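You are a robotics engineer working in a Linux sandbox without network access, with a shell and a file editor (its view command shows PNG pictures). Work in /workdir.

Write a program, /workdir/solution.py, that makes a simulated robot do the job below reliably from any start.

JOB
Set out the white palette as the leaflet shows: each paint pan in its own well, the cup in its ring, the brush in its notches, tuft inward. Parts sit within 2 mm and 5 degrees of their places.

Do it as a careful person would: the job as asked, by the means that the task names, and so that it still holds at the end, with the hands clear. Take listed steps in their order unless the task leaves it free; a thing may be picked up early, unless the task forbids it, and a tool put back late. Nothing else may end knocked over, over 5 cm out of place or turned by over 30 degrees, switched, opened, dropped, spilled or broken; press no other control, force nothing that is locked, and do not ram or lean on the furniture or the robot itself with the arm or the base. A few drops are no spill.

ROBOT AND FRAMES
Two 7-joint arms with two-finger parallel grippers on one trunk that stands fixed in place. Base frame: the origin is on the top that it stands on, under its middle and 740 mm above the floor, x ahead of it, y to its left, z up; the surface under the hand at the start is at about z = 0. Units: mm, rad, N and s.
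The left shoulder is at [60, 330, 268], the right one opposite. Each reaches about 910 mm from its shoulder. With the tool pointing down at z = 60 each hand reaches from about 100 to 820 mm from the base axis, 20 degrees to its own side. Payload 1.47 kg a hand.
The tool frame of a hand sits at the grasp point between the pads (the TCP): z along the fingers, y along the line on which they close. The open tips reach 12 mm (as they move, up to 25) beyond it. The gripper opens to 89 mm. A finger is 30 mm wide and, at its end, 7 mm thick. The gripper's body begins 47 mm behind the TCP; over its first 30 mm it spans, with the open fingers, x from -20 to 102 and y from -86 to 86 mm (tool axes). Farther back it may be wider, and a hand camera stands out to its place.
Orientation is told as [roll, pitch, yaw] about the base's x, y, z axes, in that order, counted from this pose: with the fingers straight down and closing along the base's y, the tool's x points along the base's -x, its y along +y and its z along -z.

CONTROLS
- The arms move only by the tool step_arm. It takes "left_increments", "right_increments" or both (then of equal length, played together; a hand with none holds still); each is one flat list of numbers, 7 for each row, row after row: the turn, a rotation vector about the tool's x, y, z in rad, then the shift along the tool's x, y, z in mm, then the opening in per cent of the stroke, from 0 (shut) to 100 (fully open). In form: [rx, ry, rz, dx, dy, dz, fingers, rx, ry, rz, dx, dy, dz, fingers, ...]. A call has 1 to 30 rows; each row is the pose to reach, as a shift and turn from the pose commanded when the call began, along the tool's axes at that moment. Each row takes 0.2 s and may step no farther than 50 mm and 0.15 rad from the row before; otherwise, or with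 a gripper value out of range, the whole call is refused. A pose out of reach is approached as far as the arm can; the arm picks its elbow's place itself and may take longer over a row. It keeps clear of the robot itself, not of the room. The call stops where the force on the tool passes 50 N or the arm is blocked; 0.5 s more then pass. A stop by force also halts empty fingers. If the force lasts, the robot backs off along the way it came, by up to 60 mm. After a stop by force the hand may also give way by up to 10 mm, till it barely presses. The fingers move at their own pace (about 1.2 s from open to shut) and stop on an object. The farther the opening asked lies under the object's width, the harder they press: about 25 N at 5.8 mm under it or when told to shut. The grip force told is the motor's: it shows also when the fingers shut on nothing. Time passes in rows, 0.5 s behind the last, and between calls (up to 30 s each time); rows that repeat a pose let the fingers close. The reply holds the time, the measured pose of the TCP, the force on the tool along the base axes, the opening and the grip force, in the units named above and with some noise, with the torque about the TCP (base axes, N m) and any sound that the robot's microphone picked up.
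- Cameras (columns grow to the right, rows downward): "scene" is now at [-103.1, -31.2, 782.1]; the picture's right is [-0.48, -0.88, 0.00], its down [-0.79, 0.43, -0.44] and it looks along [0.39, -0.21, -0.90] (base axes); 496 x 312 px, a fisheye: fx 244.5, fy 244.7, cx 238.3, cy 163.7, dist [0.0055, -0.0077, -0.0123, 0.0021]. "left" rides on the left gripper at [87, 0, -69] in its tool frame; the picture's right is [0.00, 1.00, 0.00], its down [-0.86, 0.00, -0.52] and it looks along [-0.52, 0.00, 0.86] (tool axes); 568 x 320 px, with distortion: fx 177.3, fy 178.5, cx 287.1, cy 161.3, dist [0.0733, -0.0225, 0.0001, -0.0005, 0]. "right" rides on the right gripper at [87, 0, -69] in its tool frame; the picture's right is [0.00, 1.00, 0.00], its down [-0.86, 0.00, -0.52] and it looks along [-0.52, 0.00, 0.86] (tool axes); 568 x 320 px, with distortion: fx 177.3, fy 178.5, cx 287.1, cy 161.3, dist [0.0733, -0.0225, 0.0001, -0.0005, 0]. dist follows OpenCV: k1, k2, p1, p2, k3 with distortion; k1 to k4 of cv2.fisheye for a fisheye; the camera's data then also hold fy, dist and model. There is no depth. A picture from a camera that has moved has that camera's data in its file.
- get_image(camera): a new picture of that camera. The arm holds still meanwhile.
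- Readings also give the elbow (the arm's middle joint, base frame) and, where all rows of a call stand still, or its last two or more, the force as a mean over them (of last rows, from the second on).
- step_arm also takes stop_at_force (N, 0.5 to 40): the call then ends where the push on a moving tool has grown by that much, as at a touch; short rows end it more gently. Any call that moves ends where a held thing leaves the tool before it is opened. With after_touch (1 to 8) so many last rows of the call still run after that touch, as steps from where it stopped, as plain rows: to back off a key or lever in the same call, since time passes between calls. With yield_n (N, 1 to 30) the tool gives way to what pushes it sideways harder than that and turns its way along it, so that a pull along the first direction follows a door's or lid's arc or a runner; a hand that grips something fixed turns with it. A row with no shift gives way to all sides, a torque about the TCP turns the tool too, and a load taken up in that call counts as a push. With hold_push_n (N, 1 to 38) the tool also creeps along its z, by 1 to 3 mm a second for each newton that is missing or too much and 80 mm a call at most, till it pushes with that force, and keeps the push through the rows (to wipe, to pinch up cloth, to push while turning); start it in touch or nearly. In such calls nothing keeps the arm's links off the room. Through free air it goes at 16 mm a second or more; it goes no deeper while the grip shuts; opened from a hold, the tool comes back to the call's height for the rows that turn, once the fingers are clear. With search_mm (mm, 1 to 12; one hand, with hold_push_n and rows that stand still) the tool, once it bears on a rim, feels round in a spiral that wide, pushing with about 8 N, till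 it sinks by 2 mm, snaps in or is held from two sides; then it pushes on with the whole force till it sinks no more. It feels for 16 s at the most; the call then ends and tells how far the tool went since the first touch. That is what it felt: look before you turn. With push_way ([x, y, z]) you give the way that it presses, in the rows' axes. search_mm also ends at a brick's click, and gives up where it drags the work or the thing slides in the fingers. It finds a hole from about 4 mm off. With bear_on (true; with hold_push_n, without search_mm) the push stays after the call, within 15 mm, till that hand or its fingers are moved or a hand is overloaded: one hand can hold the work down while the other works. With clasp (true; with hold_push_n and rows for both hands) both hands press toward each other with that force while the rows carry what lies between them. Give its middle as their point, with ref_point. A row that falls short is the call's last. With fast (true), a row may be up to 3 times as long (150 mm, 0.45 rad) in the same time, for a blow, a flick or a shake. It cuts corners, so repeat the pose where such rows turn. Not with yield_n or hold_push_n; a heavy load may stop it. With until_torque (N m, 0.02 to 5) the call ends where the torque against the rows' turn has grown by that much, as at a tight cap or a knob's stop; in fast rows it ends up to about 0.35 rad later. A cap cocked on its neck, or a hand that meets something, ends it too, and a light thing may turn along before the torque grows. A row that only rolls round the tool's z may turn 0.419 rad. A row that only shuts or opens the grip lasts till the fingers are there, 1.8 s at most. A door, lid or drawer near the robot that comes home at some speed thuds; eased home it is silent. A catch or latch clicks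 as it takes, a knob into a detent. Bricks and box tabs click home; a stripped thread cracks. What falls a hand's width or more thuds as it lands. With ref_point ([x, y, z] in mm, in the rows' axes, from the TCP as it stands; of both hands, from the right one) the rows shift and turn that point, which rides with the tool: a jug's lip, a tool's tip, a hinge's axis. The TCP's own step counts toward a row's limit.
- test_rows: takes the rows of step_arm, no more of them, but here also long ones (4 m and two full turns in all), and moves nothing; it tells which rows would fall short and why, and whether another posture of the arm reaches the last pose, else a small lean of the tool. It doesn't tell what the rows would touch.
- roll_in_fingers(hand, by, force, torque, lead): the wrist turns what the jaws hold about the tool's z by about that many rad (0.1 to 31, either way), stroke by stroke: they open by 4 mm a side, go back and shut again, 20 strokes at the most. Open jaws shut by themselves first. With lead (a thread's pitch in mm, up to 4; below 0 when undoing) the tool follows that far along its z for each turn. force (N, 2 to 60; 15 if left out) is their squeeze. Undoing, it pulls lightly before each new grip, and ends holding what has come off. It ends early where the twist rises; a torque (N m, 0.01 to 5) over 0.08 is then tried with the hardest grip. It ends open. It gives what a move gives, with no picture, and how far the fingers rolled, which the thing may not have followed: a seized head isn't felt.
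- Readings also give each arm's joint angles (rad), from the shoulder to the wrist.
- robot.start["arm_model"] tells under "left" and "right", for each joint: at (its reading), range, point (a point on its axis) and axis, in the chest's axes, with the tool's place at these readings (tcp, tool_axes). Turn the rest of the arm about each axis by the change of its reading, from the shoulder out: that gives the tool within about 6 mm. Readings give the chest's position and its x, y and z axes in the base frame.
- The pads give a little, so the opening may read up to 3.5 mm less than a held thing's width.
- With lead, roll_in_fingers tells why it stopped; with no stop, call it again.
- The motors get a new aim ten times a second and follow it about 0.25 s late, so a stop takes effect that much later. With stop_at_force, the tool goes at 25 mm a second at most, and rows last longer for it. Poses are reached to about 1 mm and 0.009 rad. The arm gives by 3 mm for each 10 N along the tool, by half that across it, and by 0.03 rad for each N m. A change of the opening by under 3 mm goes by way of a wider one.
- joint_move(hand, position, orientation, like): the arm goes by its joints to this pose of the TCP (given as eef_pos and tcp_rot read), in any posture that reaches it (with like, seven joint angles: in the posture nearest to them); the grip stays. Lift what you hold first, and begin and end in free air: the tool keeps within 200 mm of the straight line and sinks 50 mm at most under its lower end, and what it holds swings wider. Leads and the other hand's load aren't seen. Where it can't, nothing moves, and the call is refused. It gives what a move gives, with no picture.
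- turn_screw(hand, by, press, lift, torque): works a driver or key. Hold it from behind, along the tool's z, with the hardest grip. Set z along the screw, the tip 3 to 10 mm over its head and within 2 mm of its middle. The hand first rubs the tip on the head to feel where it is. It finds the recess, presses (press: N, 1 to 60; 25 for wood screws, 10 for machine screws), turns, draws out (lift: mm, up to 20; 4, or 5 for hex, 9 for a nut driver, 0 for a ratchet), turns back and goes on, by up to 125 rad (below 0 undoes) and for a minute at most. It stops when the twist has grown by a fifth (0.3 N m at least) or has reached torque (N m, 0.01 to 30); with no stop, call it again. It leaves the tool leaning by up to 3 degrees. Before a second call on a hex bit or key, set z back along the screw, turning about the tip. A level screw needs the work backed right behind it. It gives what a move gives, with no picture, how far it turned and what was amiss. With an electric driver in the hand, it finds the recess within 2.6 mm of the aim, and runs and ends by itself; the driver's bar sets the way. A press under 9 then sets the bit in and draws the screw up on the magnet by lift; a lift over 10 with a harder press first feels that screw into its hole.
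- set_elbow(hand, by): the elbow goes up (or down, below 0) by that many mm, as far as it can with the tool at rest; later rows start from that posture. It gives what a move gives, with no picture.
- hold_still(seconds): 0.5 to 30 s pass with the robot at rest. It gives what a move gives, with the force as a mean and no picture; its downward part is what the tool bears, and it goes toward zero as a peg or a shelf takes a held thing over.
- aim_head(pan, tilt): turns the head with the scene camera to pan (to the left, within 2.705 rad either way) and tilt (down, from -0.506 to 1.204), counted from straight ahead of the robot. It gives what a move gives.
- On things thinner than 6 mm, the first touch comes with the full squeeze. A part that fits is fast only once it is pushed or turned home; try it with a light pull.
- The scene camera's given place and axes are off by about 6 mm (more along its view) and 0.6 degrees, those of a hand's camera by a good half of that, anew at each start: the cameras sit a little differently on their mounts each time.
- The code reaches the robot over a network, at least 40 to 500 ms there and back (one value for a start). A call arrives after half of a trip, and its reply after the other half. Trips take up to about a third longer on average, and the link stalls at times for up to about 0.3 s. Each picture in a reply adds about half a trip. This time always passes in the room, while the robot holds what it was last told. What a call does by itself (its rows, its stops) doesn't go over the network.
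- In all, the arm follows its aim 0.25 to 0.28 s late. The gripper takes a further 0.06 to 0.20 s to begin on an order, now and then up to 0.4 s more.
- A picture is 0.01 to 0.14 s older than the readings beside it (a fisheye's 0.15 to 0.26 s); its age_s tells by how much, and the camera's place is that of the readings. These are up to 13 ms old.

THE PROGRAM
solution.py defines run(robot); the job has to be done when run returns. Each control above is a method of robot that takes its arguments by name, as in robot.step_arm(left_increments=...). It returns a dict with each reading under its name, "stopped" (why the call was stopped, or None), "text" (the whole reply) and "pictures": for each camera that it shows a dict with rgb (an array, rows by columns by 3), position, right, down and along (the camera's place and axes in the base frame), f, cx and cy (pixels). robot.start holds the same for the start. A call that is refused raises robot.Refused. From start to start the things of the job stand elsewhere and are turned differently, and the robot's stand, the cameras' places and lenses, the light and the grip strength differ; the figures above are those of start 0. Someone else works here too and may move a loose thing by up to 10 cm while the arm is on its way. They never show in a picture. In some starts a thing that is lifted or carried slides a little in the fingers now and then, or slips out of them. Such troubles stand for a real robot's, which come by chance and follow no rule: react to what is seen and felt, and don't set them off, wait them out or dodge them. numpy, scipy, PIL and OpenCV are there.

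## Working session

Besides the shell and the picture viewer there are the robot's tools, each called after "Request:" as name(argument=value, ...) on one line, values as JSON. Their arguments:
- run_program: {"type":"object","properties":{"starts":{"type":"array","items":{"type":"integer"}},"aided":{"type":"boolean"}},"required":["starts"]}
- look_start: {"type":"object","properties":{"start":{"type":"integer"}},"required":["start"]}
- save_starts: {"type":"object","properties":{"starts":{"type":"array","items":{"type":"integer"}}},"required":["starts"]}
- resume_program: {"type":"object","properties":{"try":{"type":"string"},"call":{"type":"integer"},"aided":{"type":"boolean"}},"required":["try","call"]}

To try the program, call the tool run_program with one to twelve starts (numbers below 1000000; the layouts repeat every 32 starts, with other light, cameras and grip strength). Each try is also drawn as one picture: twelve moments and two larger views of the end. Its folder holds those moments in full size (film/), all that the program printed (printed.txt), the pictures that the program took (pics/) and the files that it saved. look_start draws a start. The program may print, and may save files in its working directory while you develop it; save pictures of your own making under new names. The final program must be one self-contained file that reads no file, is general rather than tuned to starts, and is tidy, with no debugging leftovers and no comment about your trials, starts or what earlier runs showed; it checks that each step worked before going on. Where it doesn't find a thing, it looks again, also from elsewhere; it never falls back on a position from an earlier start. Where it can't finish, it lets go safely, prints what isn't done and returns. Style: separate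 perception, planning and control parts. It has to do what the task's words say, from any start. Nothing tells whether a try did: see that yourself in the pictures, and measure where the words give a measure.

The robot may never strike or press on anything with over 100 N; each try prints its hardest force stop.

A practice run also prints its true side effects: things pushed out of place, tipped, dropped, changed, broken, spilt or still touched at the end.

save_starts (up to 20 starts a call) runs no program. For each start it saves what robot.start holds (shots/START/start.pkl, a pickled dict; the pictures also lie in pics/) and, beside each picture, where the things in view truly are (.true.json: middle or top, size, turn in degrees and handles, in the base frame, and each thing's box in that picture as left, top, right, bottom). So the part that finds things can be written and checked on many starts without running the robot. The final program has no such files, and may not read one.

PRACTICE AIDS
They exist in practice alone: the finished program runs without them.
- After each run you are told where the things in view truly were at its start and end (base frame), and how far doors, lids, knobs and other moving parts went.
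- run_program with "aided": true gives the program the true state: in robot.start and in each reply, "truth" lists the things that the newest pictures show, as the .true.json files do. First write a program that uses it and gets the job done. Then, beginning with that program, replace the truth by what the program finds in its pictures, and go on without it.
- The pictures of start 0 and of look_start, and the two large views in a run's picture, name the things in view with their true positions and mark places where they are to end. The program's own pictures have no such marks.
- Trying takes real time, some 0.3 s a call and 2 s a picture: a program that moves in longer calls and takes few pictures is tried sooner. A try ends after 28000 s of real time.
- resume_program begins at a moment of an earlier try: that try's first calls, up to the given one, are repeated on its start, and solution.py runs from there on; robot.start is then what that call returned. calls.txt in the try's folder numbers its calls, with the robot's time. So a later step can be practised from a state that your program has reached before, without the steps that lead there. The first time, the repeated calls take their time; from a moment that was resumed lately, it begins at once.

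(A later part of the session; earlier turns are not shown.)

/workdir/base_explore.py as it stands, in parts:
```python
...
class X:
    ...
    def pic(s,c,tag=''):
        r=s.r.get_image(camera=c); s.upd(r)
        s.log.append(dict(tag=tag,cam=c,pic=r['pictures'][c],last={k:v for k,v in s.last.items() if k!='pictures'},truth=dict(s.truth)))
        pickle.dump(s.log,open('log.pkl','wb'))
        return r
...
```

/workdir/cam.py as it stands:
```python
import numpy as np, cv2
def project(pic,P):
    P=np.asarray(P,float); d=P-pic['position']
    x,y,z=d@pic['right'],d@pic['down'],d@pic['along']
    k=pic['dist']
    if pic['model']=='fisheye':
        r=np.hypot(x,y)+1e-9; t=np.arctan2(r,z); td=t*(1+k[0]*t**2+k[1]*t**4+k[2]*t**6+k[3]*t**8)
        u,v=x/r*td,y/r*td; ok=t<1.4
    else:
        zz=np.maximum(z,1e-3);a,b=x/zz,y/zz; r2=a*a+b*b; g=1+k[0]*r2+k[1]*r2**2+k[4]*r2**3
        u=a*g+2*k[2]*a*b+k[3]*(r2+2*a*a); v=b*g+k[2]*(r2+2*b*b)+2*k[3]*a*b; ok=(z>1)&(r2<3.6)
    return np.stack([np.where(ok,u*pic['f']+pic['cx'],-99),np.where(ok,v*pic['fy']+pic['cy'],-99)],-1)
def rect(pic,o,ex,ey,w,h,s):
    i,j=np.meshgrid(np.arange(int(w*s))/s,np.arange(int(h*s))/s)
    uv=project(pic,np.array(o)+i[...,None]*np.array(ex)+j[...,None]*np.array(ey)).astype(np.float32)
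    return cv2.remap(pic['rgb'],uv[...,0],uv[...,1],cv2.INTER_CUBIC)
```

View /workdir/v/a.png

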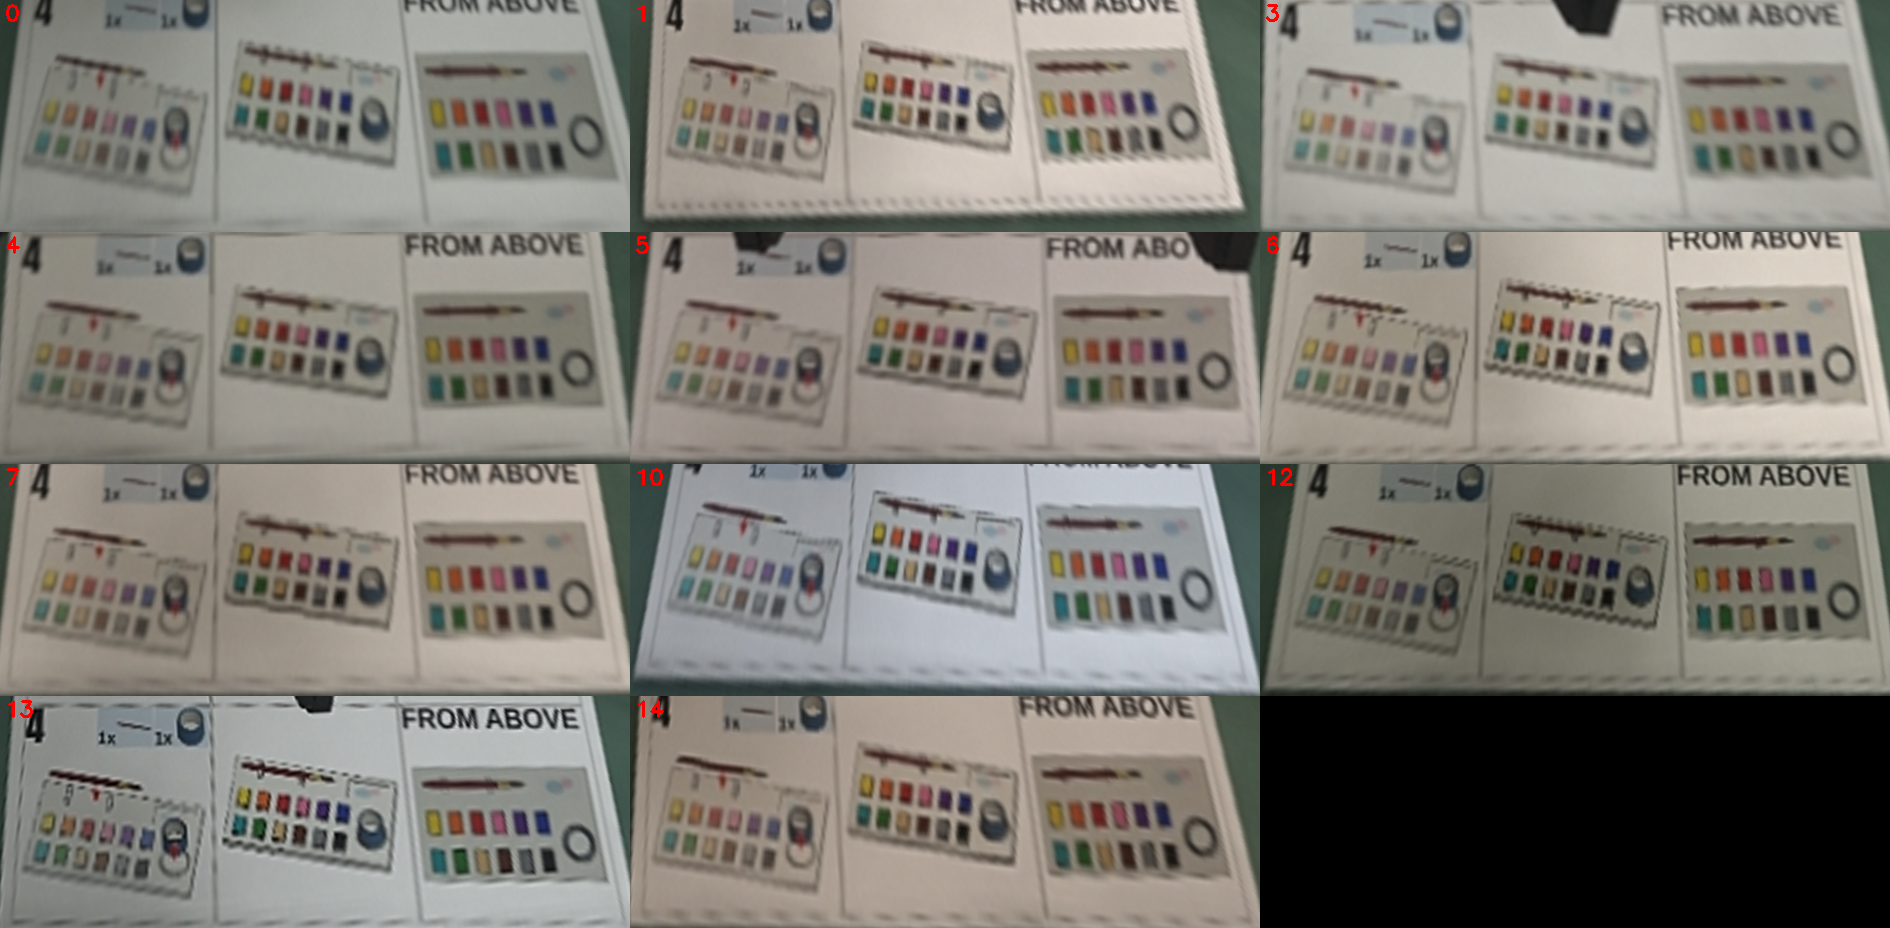

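Request:
run_program(starts=[0], aided=true)

```text
start 0: the program ran to its end; ended at 88 s after 62 calls; force stops 1, the hardest at 50 N; side effects: none; picture: runs/004_start0/film.png
truly, at the start (base frame, mm): watercolour palette middle [271.0, -3.0, 15.0], turned -91.0 degrees; yellow paint pan middle [401.0, 50.0, 6.0], turned -28.0 degrees; orange paint pan middle [350.0, 256.0, 6.0], turned -49.0 degrees; red paint pan middle [127.0, -70.0, 6.0], turned 164.0 degrees; pink paint pan middle [275.0, 256.0, 6.0], turned 58.0 degrees; purple paint pan middle [86.0, -130.0, 6.0], turned 52.0 degrees; blue paint pan middle [333.0, -418.0, 6.0], turned -3.0 degrees; green paint pan middle [147.0, -149.0, 6.0], turned -63.0 degrees; beige paint pan middle [397.0, 125.0, 6.0], turned 175.0 degrees; brown paint pan middle [152.0, 232.0, 6.0], turned 166.0 degrees; grey paint pan middle [472.0, 295.0, 6.0], turned -125.0 degrees; black paint pan middle [320.0, -243.0, 6.0], turned -81.0 degrees; small water cup middle [383.0, 198.0, 17.0], turned -172.0 degrees; watercolour brush middle [394.0, -268.0, 15.0], turned 13.0 degrees; palette leaflet middle [577.0, 7.0, 133.0], turned -91.0 degrees; easel mast middle [360.0, -480.0, 6.0], turned 0.0 degrees
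truly, at the end (base frame, mm): watercolour palette middle [271.0, -3.0, 15.0], turned -91.0 degrees; yellow paint pan middle [401.0, 50.0, 6.0], turned -28.0 degrees; orange paint pan middle [350.0, 256.0, 6.0], turned -49.0 degrees; red paint pan middle [127.0, -70.0, 6.0], turned 164.0 degrees; pink paint pan middle [275.0, 256.0, 6.0], turned 58.0 degrees; purple paint pan middle [86.0, -130.0, 6.0], turned 52.0 degrees; blue paint pan middle [333.0, -418.0, 6.0], turned -3.0 degrees; green paint pan middle [147.0, -149.0, 6.0], turned -63.0 degrees; beige paint pan middle [397.0, 125.0, 6.0], turned 175.0 degrees; brown paint pan middle [152.0, 232.0, 6.0], turned 166.0 degrees; grey paint pan middle [472.0, 295.0, 6.0], turned -125.0 degrees; black paint pan middle [320.0, -243.0, 6.0], turned -81.0 degrees; small water cup middle [383.0, 198.0, 17.0], turned -172.0 degrees; watercolour brush middle [394.0, -268.0, 15.0], turned 13.0 degrees; palette leaflet middle [583.0, 6.0, 133.0], turned -90.0 degrees; brush rest middle [397.0, -282.0, 9.0], turned -77.0 degrees
4, 0.1]
right_moment: [-0.02, 0.03, 0.01]
right_gripper_width: 89.0
right_grip_force: 0.1
right_joint angles: [-1.138, -0.225, 0.717, 1.948, 0.15, 1.365, 2.677]
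right_elbow: [76.8, -292.6, 561.6]
left joints allow a turn about the tool's z of: [1.396, -5.934]
chest position: [-0.0, 0.0, 267.9]
chest axes: [[1.0, 0.0, 0.0], [0.0, 1.0, 0.0], [0.0, 0.0, 1.0]]
head pan, tilt: [-0.501, 1.112]
stops so far: 1, the hardest at 50 N
stopped in row 7 (left hand): the force on the tool changed by as much as was asked; the commanded pose now lies on the row's line, as far along as the tool got
HOLD 10 [401.0, -80.5, 25.1] [0.9, -0.7, 0.1] 8.0
left -> [400. -80.  40.] err [-1.2  0.7 -0.8] [ 0.003 -0.005 -0.004] F [-0.8, -0.6, -0.7] w 8.0 0.1 q [0.293, 0.578, 0.628, 1.97, -0.501, 0.75, -1.923] t 79.6 None []
left -> [400. -80.  40.] err [-1.   0.3 -0.4] [ 0.003 -0.005  0.003] F [0.5, 0.1, 1.2] w 0.0 19.8 q [0.295, 0.578, 0.628, 1.967, -0.497, 0.752, -1.92] t 82.6 None []
left -> [400. -80.   5.] err [-0.4  0.5 19.6] [ 0.003 -0.003  0.003] F [0.0, -0.8, 0.5] w 0.0 20.1 q [0.309, 0.609, 0.607, 1.967, -0.524, 0.724, -1.904] t 85.2 stopped in row 7 (left hand): the force on the tool changed by as much as was asked; the commanded pose now lies on the row's line, as far along as the tool got []
clock: 85.2
left_eef_pos: [399.6, -79.5, 24.6]
left_tcp_rot: [0.003, -0.003, 0.003]
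left_ft_force: [0.0, -0.8, 0.5]
left_moment: [0.01, -0.03, -0.03]
left_gripper_width: 0.0
left_grip_force: 20.1
left_joint angles: [0.309, 0.609, 0.607, 1.967, -0.524, 0.724, -1.904]
left_elbow: [242.2, 239.4, 481.7]
right_eef_pos: [467.2, -471.9, 320.9]
right_tcp_rot: [0.0, 0.0, 0.002]
right_ft_force: [0.4, -0.3, -0.5]
right_moment: [0.02, 0.01, -0.02]
right_gripper_width: 89.0
right_grip_force: 0.0
right_joint angles: [-1.138, -0.225, 0.717, 1.948, 0.15, 1.365, 2.677]
right_elbow: [76.8, -292.6, 561.6]
left joints allow a turn about the tool's z of: [1.396, -5.934]
chest position: [-0.0, 0.0, 267.9]
chest axes: [[1.0, 0.0, 0.0], [0.0, 1.0, 0.0], [0.0, 0.0, 1.0]]
head pan, tilt: [-0.501, 1.112]
stops so far: 1, the hardest at 50 N
stopped in row 7 (left hand): the force on the tool changed by as much as was asked; the commanded pose now lies on the row's line, as far along as the tool got
HOLD 0 [399.4, -79.4, 24.6] [-0.1, 0.3, -0.5] 0.0
left -> [400. -80.  40.] err [-1.8  0.2 -0.6] [ 0.003 -0.005  0.002] F [-0.5, 0.6, -1.0] w 0.0 20.1 q [0.293, 0.576, 0.63, 1.97, -0.499, 0.752, -1.918] t 87.5 None []
```

```bash
cd /workdir; grep -E "^(left ->|HOLD|[0-9]+\.[0-9]|stopped)" runs/004_start0/printed.txt | cut -c1-700 | sed 's/; the commanded.*//' | head -60; ls runs/004_start0/pics/*png | xargs -n1 basename | tr '\n' ' '
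```

```text
left -> [400.  72. 300.] err [ 0.2  0.  -1.2] [ 0.    -0.002  0.002] F [0.3, -0.5, -0.8] w 88.6 0.1 q [0.084, -0.206, 0.515, 2.026, 0.103, 1.295, -2.58] t 1.3 None []
0.30846619606018066 {'stopped': None, 'text': 'every row is in reach', 'every row is in reach': '', 'truth': [{'name': 'watercolour palette', 'centre': [271.0, -3.0, 15.0], 'size': [270.0, 150.0, 30.0], 'yaw': -91.0, 'tilt': 0, 'foot_top_z': [0.0, 30.0]}, {'name': 'yellow paint pan', 'centre': [401.0, 50.0, 6.0], 'size': [19.0, 30.0, 11.0], 'yaw': -28.0, 'tilt': 0, 'foot_top_z': [0.0, 11.0]}, {'name': 'orange paint pan', 'centre': [350.0, 256.0, 6.0], 'size': [19.0, 30.0, 11.0], 'yaw': -49.0, 'tilt': 0, 'foot_top_z': [0.0, 11.0]}, {'name': 'red paint pan', 'centre': [127.0, -70.0, 6.0], 'size': [19.0, 30.0, 11.0], 'yaw': 164.0, 'tilt': 0, 'foot_top_z': [0.0, 11.0]}, {'name': 'pink paint pan'
0.5772764682769775 {'stopped': None, 'text': 'left hand would fall short: row 2, 3 (row 2: joint 2, 4 at its end (1 is at the shoulder); short by 5.0 mm and 0.017 rad; another posture of the arm reaches the last pose)', 'left hand would fall short': 'row 2, 3 (row 2: joint 2, 4 at its end (1 is at the shoulder); short by 5.0 mm and 0.017 rad; another posture of the arm reaches the last pose)', 'truth': [{'name': 'watercolour palette', 'centre': [271.0, -3.0, 15.0], 'size': [270.0, 150.0, 30.0], 'yaw': -91.0, 'tilt': 0, 'foot_top_z': [0.0, 30.0]}, {'name': 'yellow paint pan', 'centre': [401.0, 50.0, 6.0], 'size': [19.0, 30.0, 11.0], 'yaw': -28.0, 'tilt': 0, 'foot_top_z': [0.0, 11.0]}, {'name'
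0.6229512691497803 {'stopped': None, 'text': "left hand would fall short: row 2 (row 2: the arm would meet the robot's body; short by 82.0 mm and 0.0 rad; no clear posture reaches the last pose from here; it does with the tool turned by [0.07, 0.244, 0.0] rad about the base axes)", 'left hand would fall short': "row 2 (row 2: the arm would meet the robot's body; short by 82.0 mm and 0.0 rad; no clear posture reaches the last pose from here; it does with the tool turned by [0.07, 0.244, 0.0] rad about the base axes)", 'truth': [{'name': 'watercolour palette', 'centre': [271.0, -3.0, 15.0], 'size': [270.0, 150.0, 30.0], 'yaw': -91.0, 'tilt': 0, 'foot_top_z': [0.0, 30.0]}, {'name': 'yellow pain
0.477435827255249 {'stopped': None, 'text': 'left hand would fall short: row 2 (row 2: joint 2, 7 at its end (1 is at the shoulder); short by 2.0 mm and 0.628 rad; another posture of the arm reaches the last pose)', 'left hand would fall short': 'row 2 (row 2: joint 2, 7 at its end (1 is at the shoulder); short by 2.0 mm and 0.628 rad; another posture of the arm reaches the last pose)', 'truth': [{'name': 'watercolour palette', 'centre': [271.0, -3.0, 15.0], 'size': [270.0, 150.0, 30.0], 'yaw': -91.0, 'tilt': 0, 'foot_top_z': [0.0, 30.0]}, {'name': 'yellow paint pan', 'centre': [401.0, 50.0, 6.0], 'size': [19.0, 30.0, 11.0], 'yaw': -28.0, 'tilt': 0, 'foot_top_z': [0.0, 11.0]}, {'name': 'oran
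0.7644462585449219 {'stopped': None, 'text': 'left hand would fall short: row 1, 2 (row 1: the arm is stretched; short by 126.0 mm and 0.0 rad; no clear posture reaches the last pose from here)', 'left hand would fall short': 'row 1, 2 (row 1: the arm is stretched; short by 126.0 mm and 0.0 rad; no clear posture reaches the last pose from here)', 'truth': [{'name': 'watercolour palette', 'centre': [271.0, -3.0, 15.0], 'size': [270.0, 150.0, 30.0], 'yaw': -91.0, 'tilt': 0, 'foot_top_z': [0.0, 30.0]}, {'name': 'yellow paint pan', 'centre': [401.0, 50.0, 6.0], 'size': [19.0, 30.0, 11.0], 'yaw': -28.0, 'tilt': 0, 'foot_top_z': [0.0, 11.0]}, {'name': 'orange paint pan', 'centre': [350.0, 256.0, 6
left -> [ 501.6 -126.7  123. ] err [ 2.6 -1.1 -0.4] [0.003 0.003 0.003] F [0.8, 0.3, 0.0] w 88.6 0.0 q [0.445, 0.66, 0.508, 1.531, -0.515, 0.976, -2.009] t 5.7 None []
left -> [ 511.9 -126.6  104.5] err [ 1.3 -0.1  0.1] [-0.003  0.001 -0.   ] F [-1.4, -0.8, 2.3] w 88.6 0.0 q [0.417, 0.778, 0.538, 1.382, -0.428, 1.084, -2.119] t 7.8 None []
left -> [ 511.6 -141.6  104.5] err [ 0.4 -0.4 -0.8] [-0.     0.003  0.004] F [0.2, 0.3, 0.7] w 88.6 0.2 q [0.457, 0.82, 0.529, 1.311, -0.435, 1.115, -2.103] t 9.9 None []
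left -> [ 513.8 -111.7  109.2] err [ 0.6 -0.4 -0. ] [-0.     0.003  0.004] F [-0.1, -0.2, -0.3] w 88.6 0.0 q [0.382, 0.74, 0.545, 1.433, -0.419, 1.073, -2.131] t 11.9 None []
left -> [ 519.2 -126.6   74.7] err [-1.1  6.4 23.4] [-0.009 -0.074  0.002] F [0.6, -0.8, 0.3] w 88.6 0.0 q [0.394, 0.81, 0.548, 1.347, -0.4, 1.115, -2.157] t 13.5 stopped in row 2 (left hand): the force on the tool passed its limit at 50 N (the readings are from after the stop)
stopped in row 2 (left hand): the force on the tool passed its limit at 50 N (the readings are from after the stop)
left -> [514.2   8.3 104.5] err [ 0.4 -0.2  2.4] [0.    0.005 0.   ] F [0.1, 0.2, -0.7] w 88.6 0.0 q [0.094, 0.492, 0.593, 1.843, -0.351, 0.902, -2.292] t 16.0 None []
left -> [516.6 143.3 104.5] err [-0.2  0.2 -0.3] [0.002 0.003 0.   ] F [-0.2, -0.1, -0.2] w 88.6 0.1 q [-0.192, 0.284, 0.602, 2.128, -0.237, 0.78, -2.581] t 18.4 None []
left -> [400.   0. 150.] err [-1.2  1.6  0.2] [0.004 0.    0.   ] F [1.4, -0.5, -0.6] w 88.6 0.0 q [0.016, 0.141, 0.773, 2.154, -0.129, 0.894, -2.274] t 20.7 None []
left -> [400. -80.  60.] err [-1.7  0.9  0.6] [ 0.     0.001 -0.002] F [1.0, 0.4, -0.4] w 88.6 0.0 q [0.276, 0.532, 0.653, 1.967, -0.447, 0.791, -1.96] t 22.7 None []
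left -> [400. -80.  40.] err [-0.3  0.3  0.8] [ 0.     0.001 -0.002] F [0.9, -0.1, -0.6] w 88.6 0.0 q [0.295, 0.576, 0.625, 1.965, -0.482, 0.754, -1.939] t 25.4 None []
left -> [400. -80.   5.] err [-0.7 -0.6  7.3] [ 0.     0.001 -0.002] F [0.5, 1.1, 0.5] w 88.6 0.0 q [0.326, 0.635, 0.585, 1.962, -0.531, 0.702, -1.906] t 29.1 stopped in row 12 (left hand): the force on the tool changed by as much as was asked
stopped in row 12 (left hand): the force on the tool changed by as much as was asked
HOLD 100 [399.2, -80.6, 12.3] [-0.3, 0.3, 0.5] 88.6
left -> [400. -80.  40.] err [ 0.6  0.9 -0.7] [ 0.     0.001 -0.002] F [0.7, -0.2, 1.3] w 88.6 0.1 q [0.293, 0.579, 0.625, 1.963, -0.485, 0.752, -1.939] t 31.4 None []
left -> [400. -80.  40.] err [1.3 0.3 0.2] [ 0.     0.001 -0.002] F [1.0, -0.4, 0.0] w 62.2 0.0 q [0.293, 0.579, 0.625, 1.96, -0.485, 0.756, -1.939] t 34.4 None []
left -> [400. -80.   5.] err [ 0.2 -0.3 15.8] [ 0.     0.001 -0.002] F [0.4, -0.4, 0.3] w 62.2 0.0 q [0.314, 0.62, 0.599, 1.96, -0.518, 0.719, -1.916] t 37.4 stopped in row 8 (left hand): the force on the tool changed by as much as was asked
stopped in row 8 (left hand): the force on the tool changed by as much as was asked
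HOLD 70 [400.3, -80.2, 20.8] [-0.5, -0.4, -0.1] 62.2
left -> [400. -80.  40.] err [-0.8  0.7 -0.1] [ 0.     0.001 -0.002] F [-0.3, 0.7, -0.7] w 62.2 0.1 q [0.293, 0.578, 0.628, 1.967, -0.485, 0.754, -1.936] t 39.6 None []
left -> [400. -80.  40.] err [-0.3  0.6  0.3] [-0.     0.002  0.007] F [-0.8, 0.1, -0.6] w 44.9 0.0 q [0.293, 0.576, 0.627, 1.965, -0.483, 0.754, -1.929] t 42.7 None []
left -> [400. -80.   5.] err [ 0.2  0.1 18.6] [-0.     0.002  0.009] F [0.1, -0.5, -0.2] w 44.9 0.1 q [0.311, 0.613, 0.602, 1.962, -0.513, 0.724, -1.909] t 45.5 stopped in row 8 (left hand): the force on the tool changed by as much as was asked
stopped in row 8 (left hand): the force on the tool changed by as much as was asked
HOLD 50 [399.2, -79.4, 23.7] [0.0, -0.4, 0.3] 44.9
left -> [400. -80.  40.] err [ 1.3  1.  -0.6] [ 0.005 -0.004 -0.003] F [0.3, 0.2, 0.1] w 44.9 0.1 q [0.295, 0.579, 0.625, 1.963, -0.496, 0.754, -1.932] t 47.8 None []
left -> [400. -80.  40.] err [ 0.8  0.  -0.2] [ 0.005 -0.005 -0.003] F [-0.1, 0.1, -0.1] w 35.9 0.1 q [0.298, 0.579, 0.623, 1.96, -0.496, 0.756, -1.929] t 50.9 None []
left -> [400. -80.   5.] err [ 0.4  0.  19.6] [ 0.005 -0.005 -0.002] F [0.2, 0.9, 0.1] w 35.9 0.0 q [0.314, 0.611, 0.602, 1.962, -0.522, 0.728, -1.913] t 53.5 stopped in row 7 (left hand): the force on the tool changed by as much as was asked
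stopped in row 7 (left hand): the force on the tool changed by as much as was asked
HOLD 40 [400.3, -80.0, 24.6] [-0.4, -0.3, 0.3] 35.9
left -> [400. -80.  40.] err [-1.3  0.  -0.3] [-0.003  0.    -0.004] F [0.4, -1.1, 0.6] w 35.9 0.0 q [0.29, 0.578, 0.63, 1.97, -0.49, 0.747, -1.932] t 55.8 None []
left -> [400. -80.  40.] err [-0.4 -0.4  0.5] [-0.003  0.    -0.002] F [0.1, -0.1, -0.1] w 29.8 0.2 q [0.29, 0.578, 0.632, 1.967, -0.489, 0.75, -1.934] t 58.6 None []
left -> [400. -80.   5.] err [ 0.3 -1.1 19.9] [-0.003  0.    -0.002] F [-0.1, 0.1, 0.9] w 29.8 0.1 q [0.307, 0.613, 0.607, 1.962, -0.517, 0.723, -1.916] t 61.4 stopped in row 7 (left hand): the force on the tool changed by as much as was asked
stopped in row 7 (left hand): the force on the tool changed by as much as was asked
HOLD 34 [400.1, -81.0, 24.9] [-0.2, -0.6, -0.2] 29.8
left -> [400. -80.  40.] err [0.2 0.7 0.5] [-0.003 -0.002 -0.002] F [0.1, -0.6, -0.3] w 29.8 0.0 q [0.286, 0.576, 0.632, 1.969, -0.49, 0.749, -1.934] t 63.7 None []
left -> [400. -80.  40.] err [0.1 0.4 0.6] [-0.003  0.    -0.002] F [0.4, -0.1, -0.2] w 19.7 0.0 q [0.286, 0.578, 0.632, 1.969, -0.49, 0.749, -1.936] t 66.5 None []
left -> [400. -80.   5.] err [ 0.6  0.5 20.4] [-0.003  0.    -0.002] F [1.0, -0.4, -0.3] w 19.7 0.0 q [0.302, 0.609, 0.611, 1.965, -0.517, 0.723, -1.918] t 69.2 stopped in row 7 (left hand): the force on the tool changed by as much as was asked
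stopped in row 7 (left hand): the force on the tool changed by as much as was asked
HOLD 22 [399.8, -79.2, 25.3] [-0.4, -1.2, 0.8] 19.7
left -> [400. -80.  40.] err [-0.1  0.3 -0.1] [-0.003  0.    -0.002] F [0.1, 0.2, 0.2] w 19.7 0.2 q [0.286, 0.578, 0.634, 1.969, -0.492, 0.747, -1.932] t 71.5 None []
left -> [400. -80.  40.] err [ 0.   0.  -0.1] [ 0.     0.007 -0.001] F [-1.3, 0.3, 0.2] w 8.0 0.1 q [0.286, 0.585, 0.635, 1.96, -0.487, 0.761, -1.939] t 74.5 None []
left -> [400. -80.   5.] err [ 1.1 -0.3 20.1] [ 0.002  0.007 -0.001] F [0.6, 0.8, -0.3] w 8.0 0.0 q [0.302, 0.616, 0.613, 1.955, -0.511, 0.735, -1.923] t 77.2 stopped in row 7 (left hand): the force on the tool changed by as much as was asked
stopped in row 7 (left hand): the force on the tool changed by as much as was asked
HOLD 10 [401.0, -80.5, 25.1] [0.9, -0.7, 0.1] 8.0
left -> [400. -80.  40.] err [-1.2  0.7 -0.8] [ 0.003 -0.005 -0.004] F [-0.8, -0.6, -0.7] w 8.0 0.1 q [0.293, 0.578, 0.628, 1.97, -0.501, 0.75, -1.923] t 79.6 None []
left -> [400. -80.  40.] err [-1.   0.3 -0.4] [ 0.003 -0.005  0.003] F [0.5, 0.1, 1.2] w 0.0 19.8 q [0.295, 0.578, 0.628, 1.967, -0.497, 0.752, -1.92] t 82.6 None []
left -> [400. -80.   5.] err [-0.4  0.5 19.6] [ 0.003 -0.003  0.003] F [0.0, -0.8, 0.5] w 0.0 20.1 q [0.309, 0.609, 0.607, 1.967, -0.524, 0.724, -1.904] t 85.2 stopped in row 7 (left hand): the force on the tool changed by as much as was asked
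stopped in row 7 (left hand): the force on the tool changed by as much as was asked
HOLD 0 [399.4, -79.4, 24.6] [-0.1, 0.3, -0.5] 0.0
left -> [400. -80.  40.] err [-1.8  0.2 -0.6] [ 0.003 -0.005  0.002] F [-0.5, 0.6, -1.0] w 0.0 20.1 q [0.293, 0.576, 0.63, 1.97, -0.499, 0.752, -1.918] t 87.5 None []
000_left.png 000_right.png 000_scene.png 009_left.png 011_left.png 013_left.png 016_left.png 018_left.png 020_left.png 023_left.png 028_left.png 034_left.png 041_left.png 047_left.png 054_left.png 060_left.png 067_left.png 073_left.png 
```

```bash
cd /workdir; python3 - <<'E'
import pickle,numpy as np,cv2
from cam import *
L=pickle.load(open('runs/004_start0/log.pkl','rb'))
a=np.radians(-91);ex=np.array([np.cos(a),np.sin(a),0]);n=np.array([-np.sin(a),np.cos(a),0])
top=np.array([577,7,265]);dn=-n*96-np.array([0,0,265]);dn/=np.linalg.norm(dn)
ims=[]
for l in L[:4]:
    im=rect(l['pic'],top+ex*50+dn*165,ex,dn,160,105,6); ims.append(cv2.convertScaleAbs(im,alpha=1.5))
cv2.imwrite('v/a.png',np.vstack([np.hstack(ims[:2]),np.hstack(ims[2:])])[...,::-1])
L=pickle.load(open('runs/003_start0/log.pkl','rb'))
ims=[]
for i in(8,10,13,14):
    im=rect(L[i]['pic'],np.array([271,-3,8])-ex*150+n*90,ex,-n,300,180,3.2); ims.append(im)
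cv2.imwrite('v/b.png',np.vstack([np.hstack(ims[:2]),np.hstack(ims[2:])])[...,::-1])
print([(i,l['tag']) for i,l in enumerate(L)])
E
```

```text
[(0, ''), (1, 'leaf'), (2, 'leaf'), (3, 'leaf'), (4, 'leaf'), (5, 'leaf'), (6, 'leaf'), (7, 'pal'), (8, 'pal'), (9, 'pal'), (10, 'pal'), (11, 'pal'), (12, 'pal'), (13, 'pal'), (14, 'pal'), (15, 'cup'), (16, 'orange'), (17, 'brush'), (18, 'brush'), (19, 'brush')]
```

View /workdir/v/a.png

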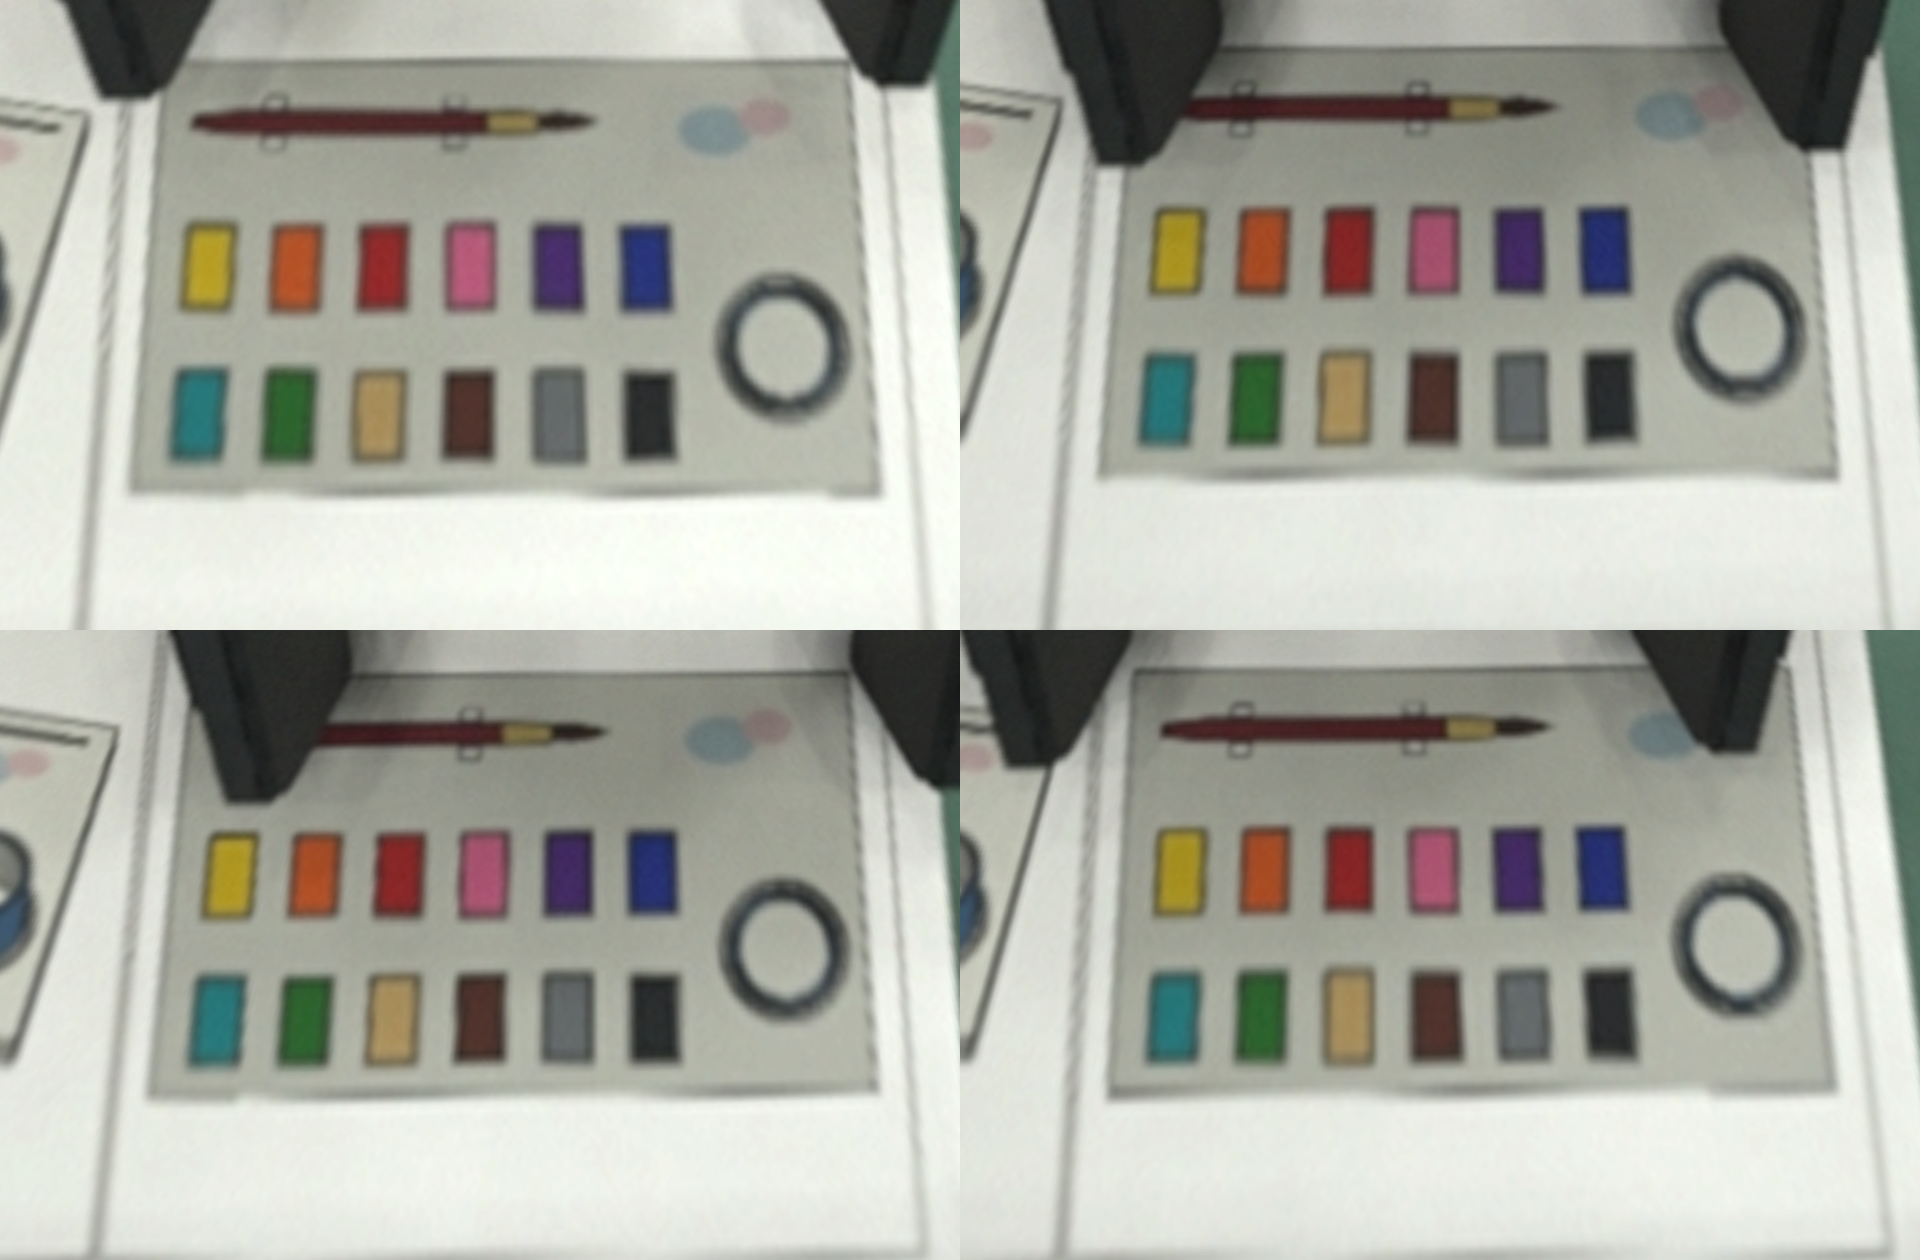

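View /workdir/v/b.png

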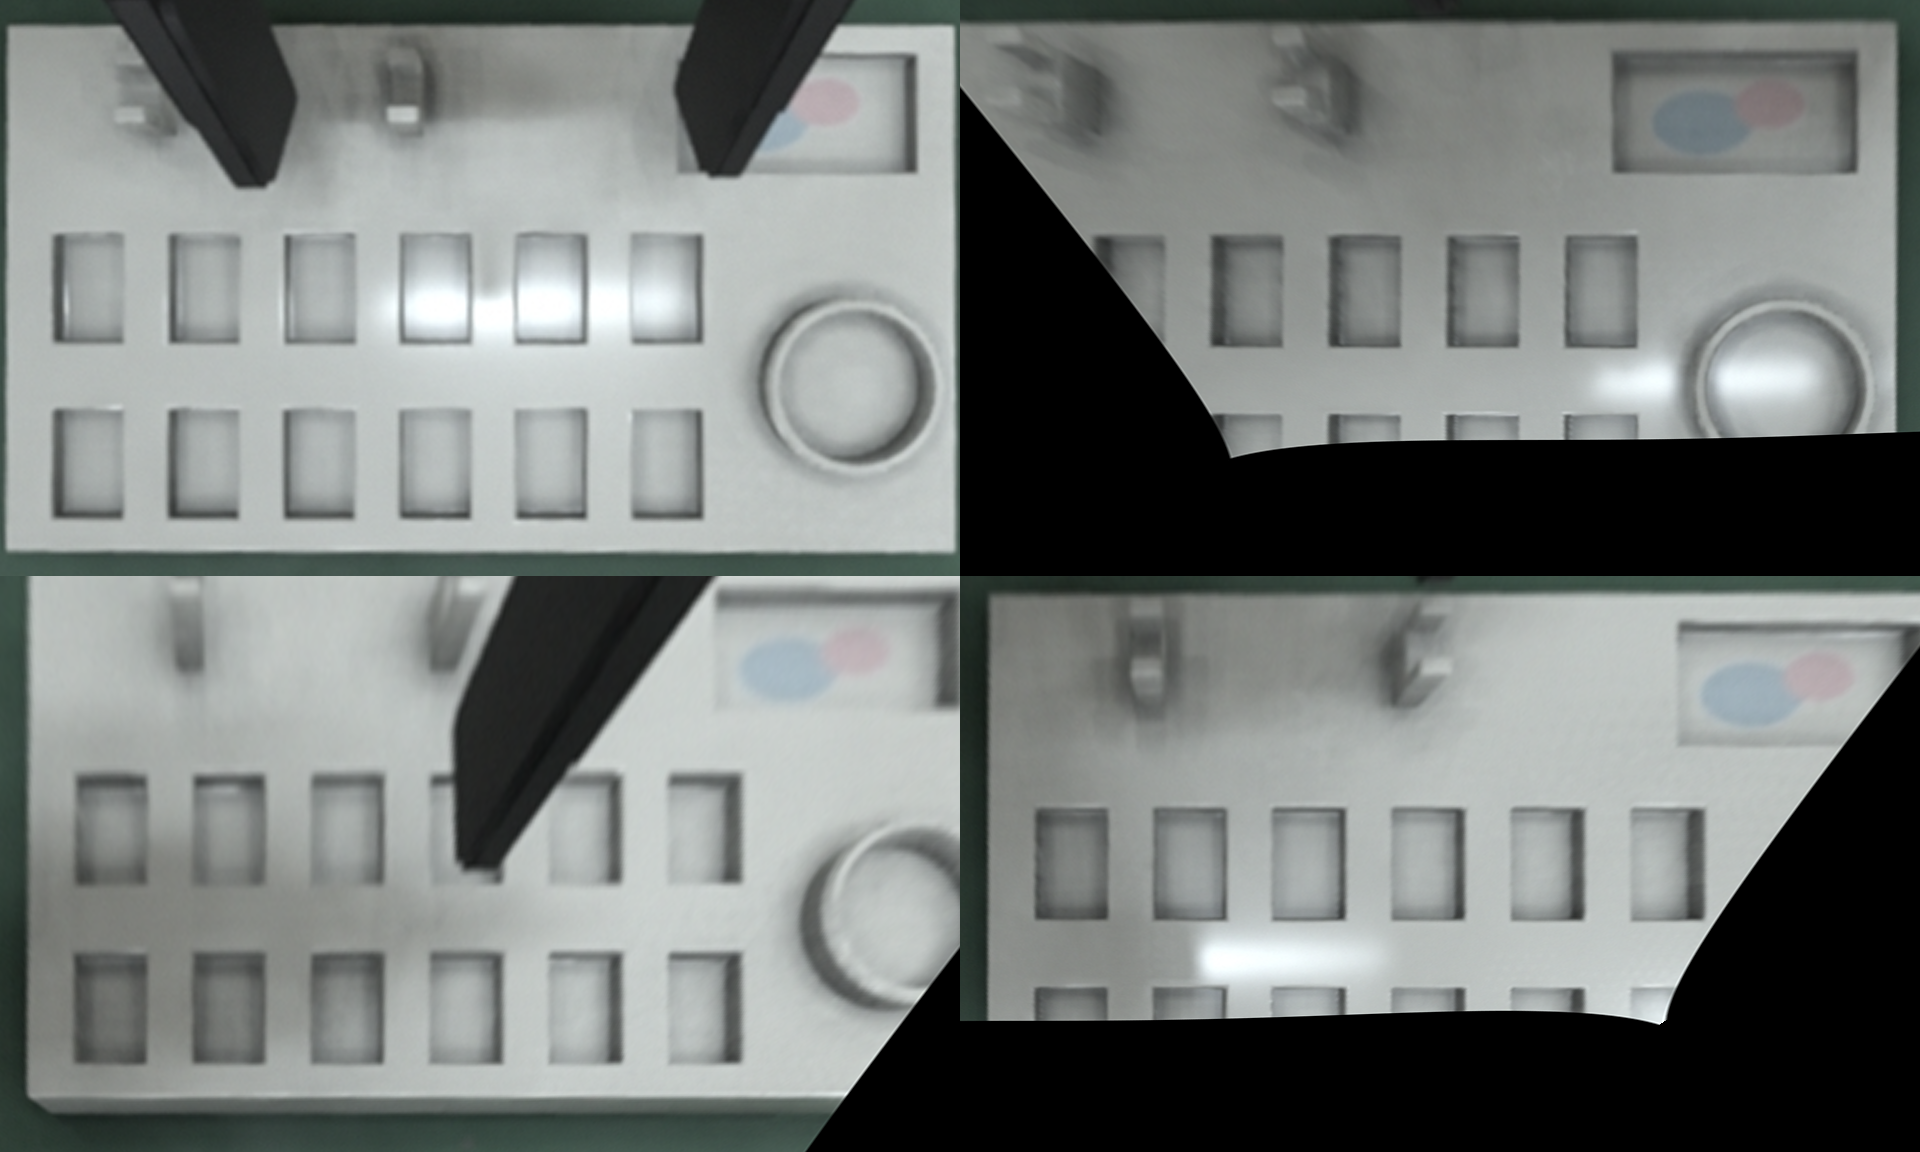

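```bash
cd /workdir; cat > ba0.py <<'E'
import pickle,numpy as np,cv2,sys
from scipy.optimize import least_squares
from scipy.spatial.transform import Rotation as Rot
from scipy.ndimage import map_coordinates, gaussian_filter1d
np.set_printoptions(precision=3,suppress=True,linewidth=150)
def proj(pic,c,P):
    A=np.array([pic['right'],pic['down'],pic['along']])
    d=(P-pic['position'])@A.T-c[:3]
    d=d@Rot.from_rotvec(c[3:6]).as_matrix()
    k=pic['dist'];z=np.maximum(d[...,2],1e-3);a,b=d[...,0]/z,d[...,1]/z;r2=a*a+b*b
    g=1+(k[0]+c[9])*r2+(k[1]+c[10])*r2**2
    u=a*g+2*k[2]*a*b+k[3]*(r2+2*a*a); v=b*g+k[2]*(r2+2*b*b)+2*k[3]*a*b
    ok=r2<3.4
    return np.stack([u*pic['f']*(1+c[6])+pic['cx']+c[7],v*pic['fy']*(1+c[6])*(1+c[11])+pic['cy']+c[8]],-1),ok
def rectpts(cx,cy,w,h,z,nx,ny,sign):
    P=[];N=[]
    for s in(-1,1):
        for t in np.linspace(-1,1,nx+2)[1:-1]: P.append([cx+t*w/2,cy+s*h/2,z]);N.append([0,s*sign,0])
        for t in np.linspace(-1,1,ny+2)[1:-1]: P.append([cx+s*w/2,cy+t*h/2,z]);N.append([s*sign,0,0])
    return P,N
def model(m):
    z,L,W,w,h,x0,pitch,y0,y1=m
    P,N=rectpts(0,0,L,W,z,40,24,1);K=[0]*len(P)
    for i in range(6):
        for y in(y0,y1):
            p,n=rectpts(x0+pitch*i,y,w,h,z,3,5,-1);P+=p;N+=n;K+=[1]*len(p)
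    return np.array(P),np.array(N,float),np.array(K)   # N points to dark side
def world(p,P):
    R=Rot.from_euler('z',p[2]).as_matrix();return P@R.T+[p[0],p[1],0]
def measure(pic,c,Pw,Nw,rng):
    g=pic['g'];T=np.cross([0,0,1],Nw)
    uv,ok=proj(pic,c,Pw);t=proj(pic,c,Pw+.1*T)[0]-uv;t/=np.linalg.norm(t,axis=1)[:,None]+1e-12
    n=np.stack([-t[:,1],t[:,0]],1);n*=np.sign(((proj(pic,c,Pw+.1*Nw)[0]-uv)*n).sum(1))[:,None]
    s=np.arange(-rng-2,rng+2.01,.25)
    X=uv[:,None,None]+s[None,:,None,None]*n[:,None,None]+np.array([-1,0,1])[None,None,:,None]*t[:,None,None]
    pr=map_coordinates(g,[X[...,1],X[...,0]],order=3,mode='nearest',prefilter=False).mean(2)
    d=-gaussian_filter1d(pr,1.5,axis=1,order=1)*4
    d[:,:8]=0;d[:,-8:]=0
    i=d.argmax(1).clip(1,len(s)-2);k=np.arange(len(i));a,b,cc=d[k,i-1],d[k,i],d[k,i+1]
    off=s[i]+.25*.5*(a-cc)/(a-2*b+cc-1e-9)
    ok&=(b>3)&(uv[:,0]>4)&(uv[:,0]<563)&(uv[:,1]>4)&(uv[:,1]<315)&(abs(off)<rng-.3)&(pr.min(1)>35)&(pr[:,:8].mean(1)>90)
    return uv+off[:,None]*n,n,ok
if __name__=='__main__':
    from scipy.ndimage import spline_filter
    L=pickle.load(open('runs/003_start0/log.pkl','rb'))
    pics=[l['pic'] for l in L if l['tag'] in('pal',)]
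    for p in pics:p['g']=spline_filter(p['rgb'].astype(float).mean(2))
    x=np.r_[np.zeros(12),271,-3,np.radians(-91),18,270,150,20.2,31.2,-112,33,0,-50]
    for it,rng in enumerate([8,8,6,4,3,2,2,2]):
        P,N,K=model(x[15:]);Pw=world(x[12:15],P);Nw=world([0,0,x[14]],N)
        obs=[]
        for p in pics:
            q,n,ok=measure(p,x[:12],Pw,Nw,rng)
            ok&=(K==1)|(((p['position']-Pw)*Nw).sum(1)<0)
            if it<2: ok&=K==0
            obs.append((q,n,ok))
        sig=np.r_[3,3,3,.006,.006,.006,np.array([.02,3,3,.02,.01,.005])*(1 if it>2 else .01),5,5,.1,10,.01,.5,np.ones(6)*(2 if it>3 else .01)]
        x00=np.r_[np.zeros(12),271,-3,np.radians(-91),18,270,150,20.2,31.2,-112,33,0,-50]
        def res(x,sp=False):
            Pw=world(x[12:15],model(x[15:])[0])
            r=[((proj(p,x[:12],Pw[ok])[0]-q[ok])*n[ok]).sum(1) for p,(q,n,ok) in zip(pics,obs)]
            if sp: return r
            return np.r_[np.concatenate(r)/.3,(x-x00)/sig]
        s=least_squares(res,x,loss='soft_l1',x_scale=sig);x=s.x
        print(x,[ (len(r),round(float(np.median(abs(r))),2)) for r in res(x,True)])
    print(np.sqrt(np.diag(np.linalg.inv(s.jac.T@s.jac))))
    pickle.dump(x,open('x0.pkl','wb'))
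E
python3 ba0.py
```

```text
[  -0.372   -1.839    5.901   -0.003    0.001    0.004    0.001   -0.299   -0.011    0.       0.       0.     269.634   -3.154   -1.593   15.3
  270.004  149.971   20.2     31.2   -112.      33.       0.     -50.   ] [(96, 0.13), (103, 0.1), (63, 0.18), (49, 0.1), (67, 0.14), (57, 0.13), (63, 0.11), (41, 0.11)]
[  -0.381   -1.949    6.02    -0.003    0.001    0.004    0.001   -0.323   -0.01     0.       0.       0.     269.524   -3.143   -1.593   15.216
  270.003  149.984   20.2     31.2   -112.      33.       0.     -50.   ] [(98, 0.13), (105, 0.1), (69, 0.12), (42, 0.12), (69, 0.16), (63, 0.13), (60, 0.15), (43, 0.12)]
[  -0.859   -2.013    5.902   -0.003    0.001    0.004    0.002   -0.394   -0.041    0.001    0.      -0.     269.495   -3.545   -1.593   14.976
  270.196  150.253   20.424   31.359 -111.798   32.994   -0.013  -50.001] [(290, 0.2), (297, 0.16), (236, 0.18), (139, 0.15), (246, 0.16), (183, 0.13), (239, 0.13), (165, 0.15)]
[  -0.938   -2.178    5.726   -0.003    0.001    0.005    0.004   -0.539   -0.06     0.002   -0.      -0.     269.42    -3.547   -1.593   14.863
  270.144  150.301   20.418   31.359 -111.787   32.99    -0.013  -50.003] [(292, 0.17), (297, 0.17), (237, 0.19), (138, 0.16), (245, 0.15), (186, 0.12), (244, 0.12), (166, 0.15)]
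[  -1.051   -2.179    5.616   -0.004    0.001    0.005    0.005   -0.527   -0.028    0.002   -0.001   -0.001  269.504   -3.607   -1.593   14.915
  270.085  150.271   20.453   31.42  -111.682   32.972   -0.123  -50.114] [(291, 0.17), (297, 0.16), (238, 0.21), (139, 0.18), (246, 0.15), (186, 0.14), (243, 0.12), (166, 0.13)]
[  -1.037   -2.177    5.615   -0.004    0.001    0.005    0.005   -0.528   -0.028    0.002   -0.      -0.001  269.504   -3.593   -1.593   14.919
  270.086  150.265   20.453   31.418 -111.682   32.972   -0.123  -50.114] [(292, 0.17), (297, 0.16), (238, 0.21), (139, 0.19), (246, 0.15), (186, 0.14), (242, 0.12), (166, 0.13)]
[  -1.038   -2.177    5.615   -0.004    0.001    0.005    0.005   -0.528   -0.028    0.002   -0.      -0.001  269.504   -3.594   -1.593   14.919
  270.085  150.265   20.453   31.418 -111.682   32.972   -0.123  -50.114] [(292, 0.17), (297, 0.16), (238, 0.21), (139, 0.19), (246, 0.15), (186, 0.14), (242, 0.12), (166, 0.13)]
[  -1.039   -2.177    5.615   -0.004    0.001    0.005    0.005   -0.528   -0.028    0.002   -0.      -0.001  269.504   -3.594   -1.593   14.919
  270.085  150.265   20.453   31.418 -111.682   32.972   -0.123  -50.114] [(292, 0.17), (297, 0.16), (238, 0.21), (139, 0.19), (246, 0.15), (186, 0.14), (242, 0.12), (166, 0.13)]
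[2.737 0.093 0.111 0.    0.    0.    0.001 0.062 0.111 0.001 0.    0.    0.07  2.737 0.    0.066 0.054 0.072 0.02  0.026 0.032 0.008 0.034 0.034]
```

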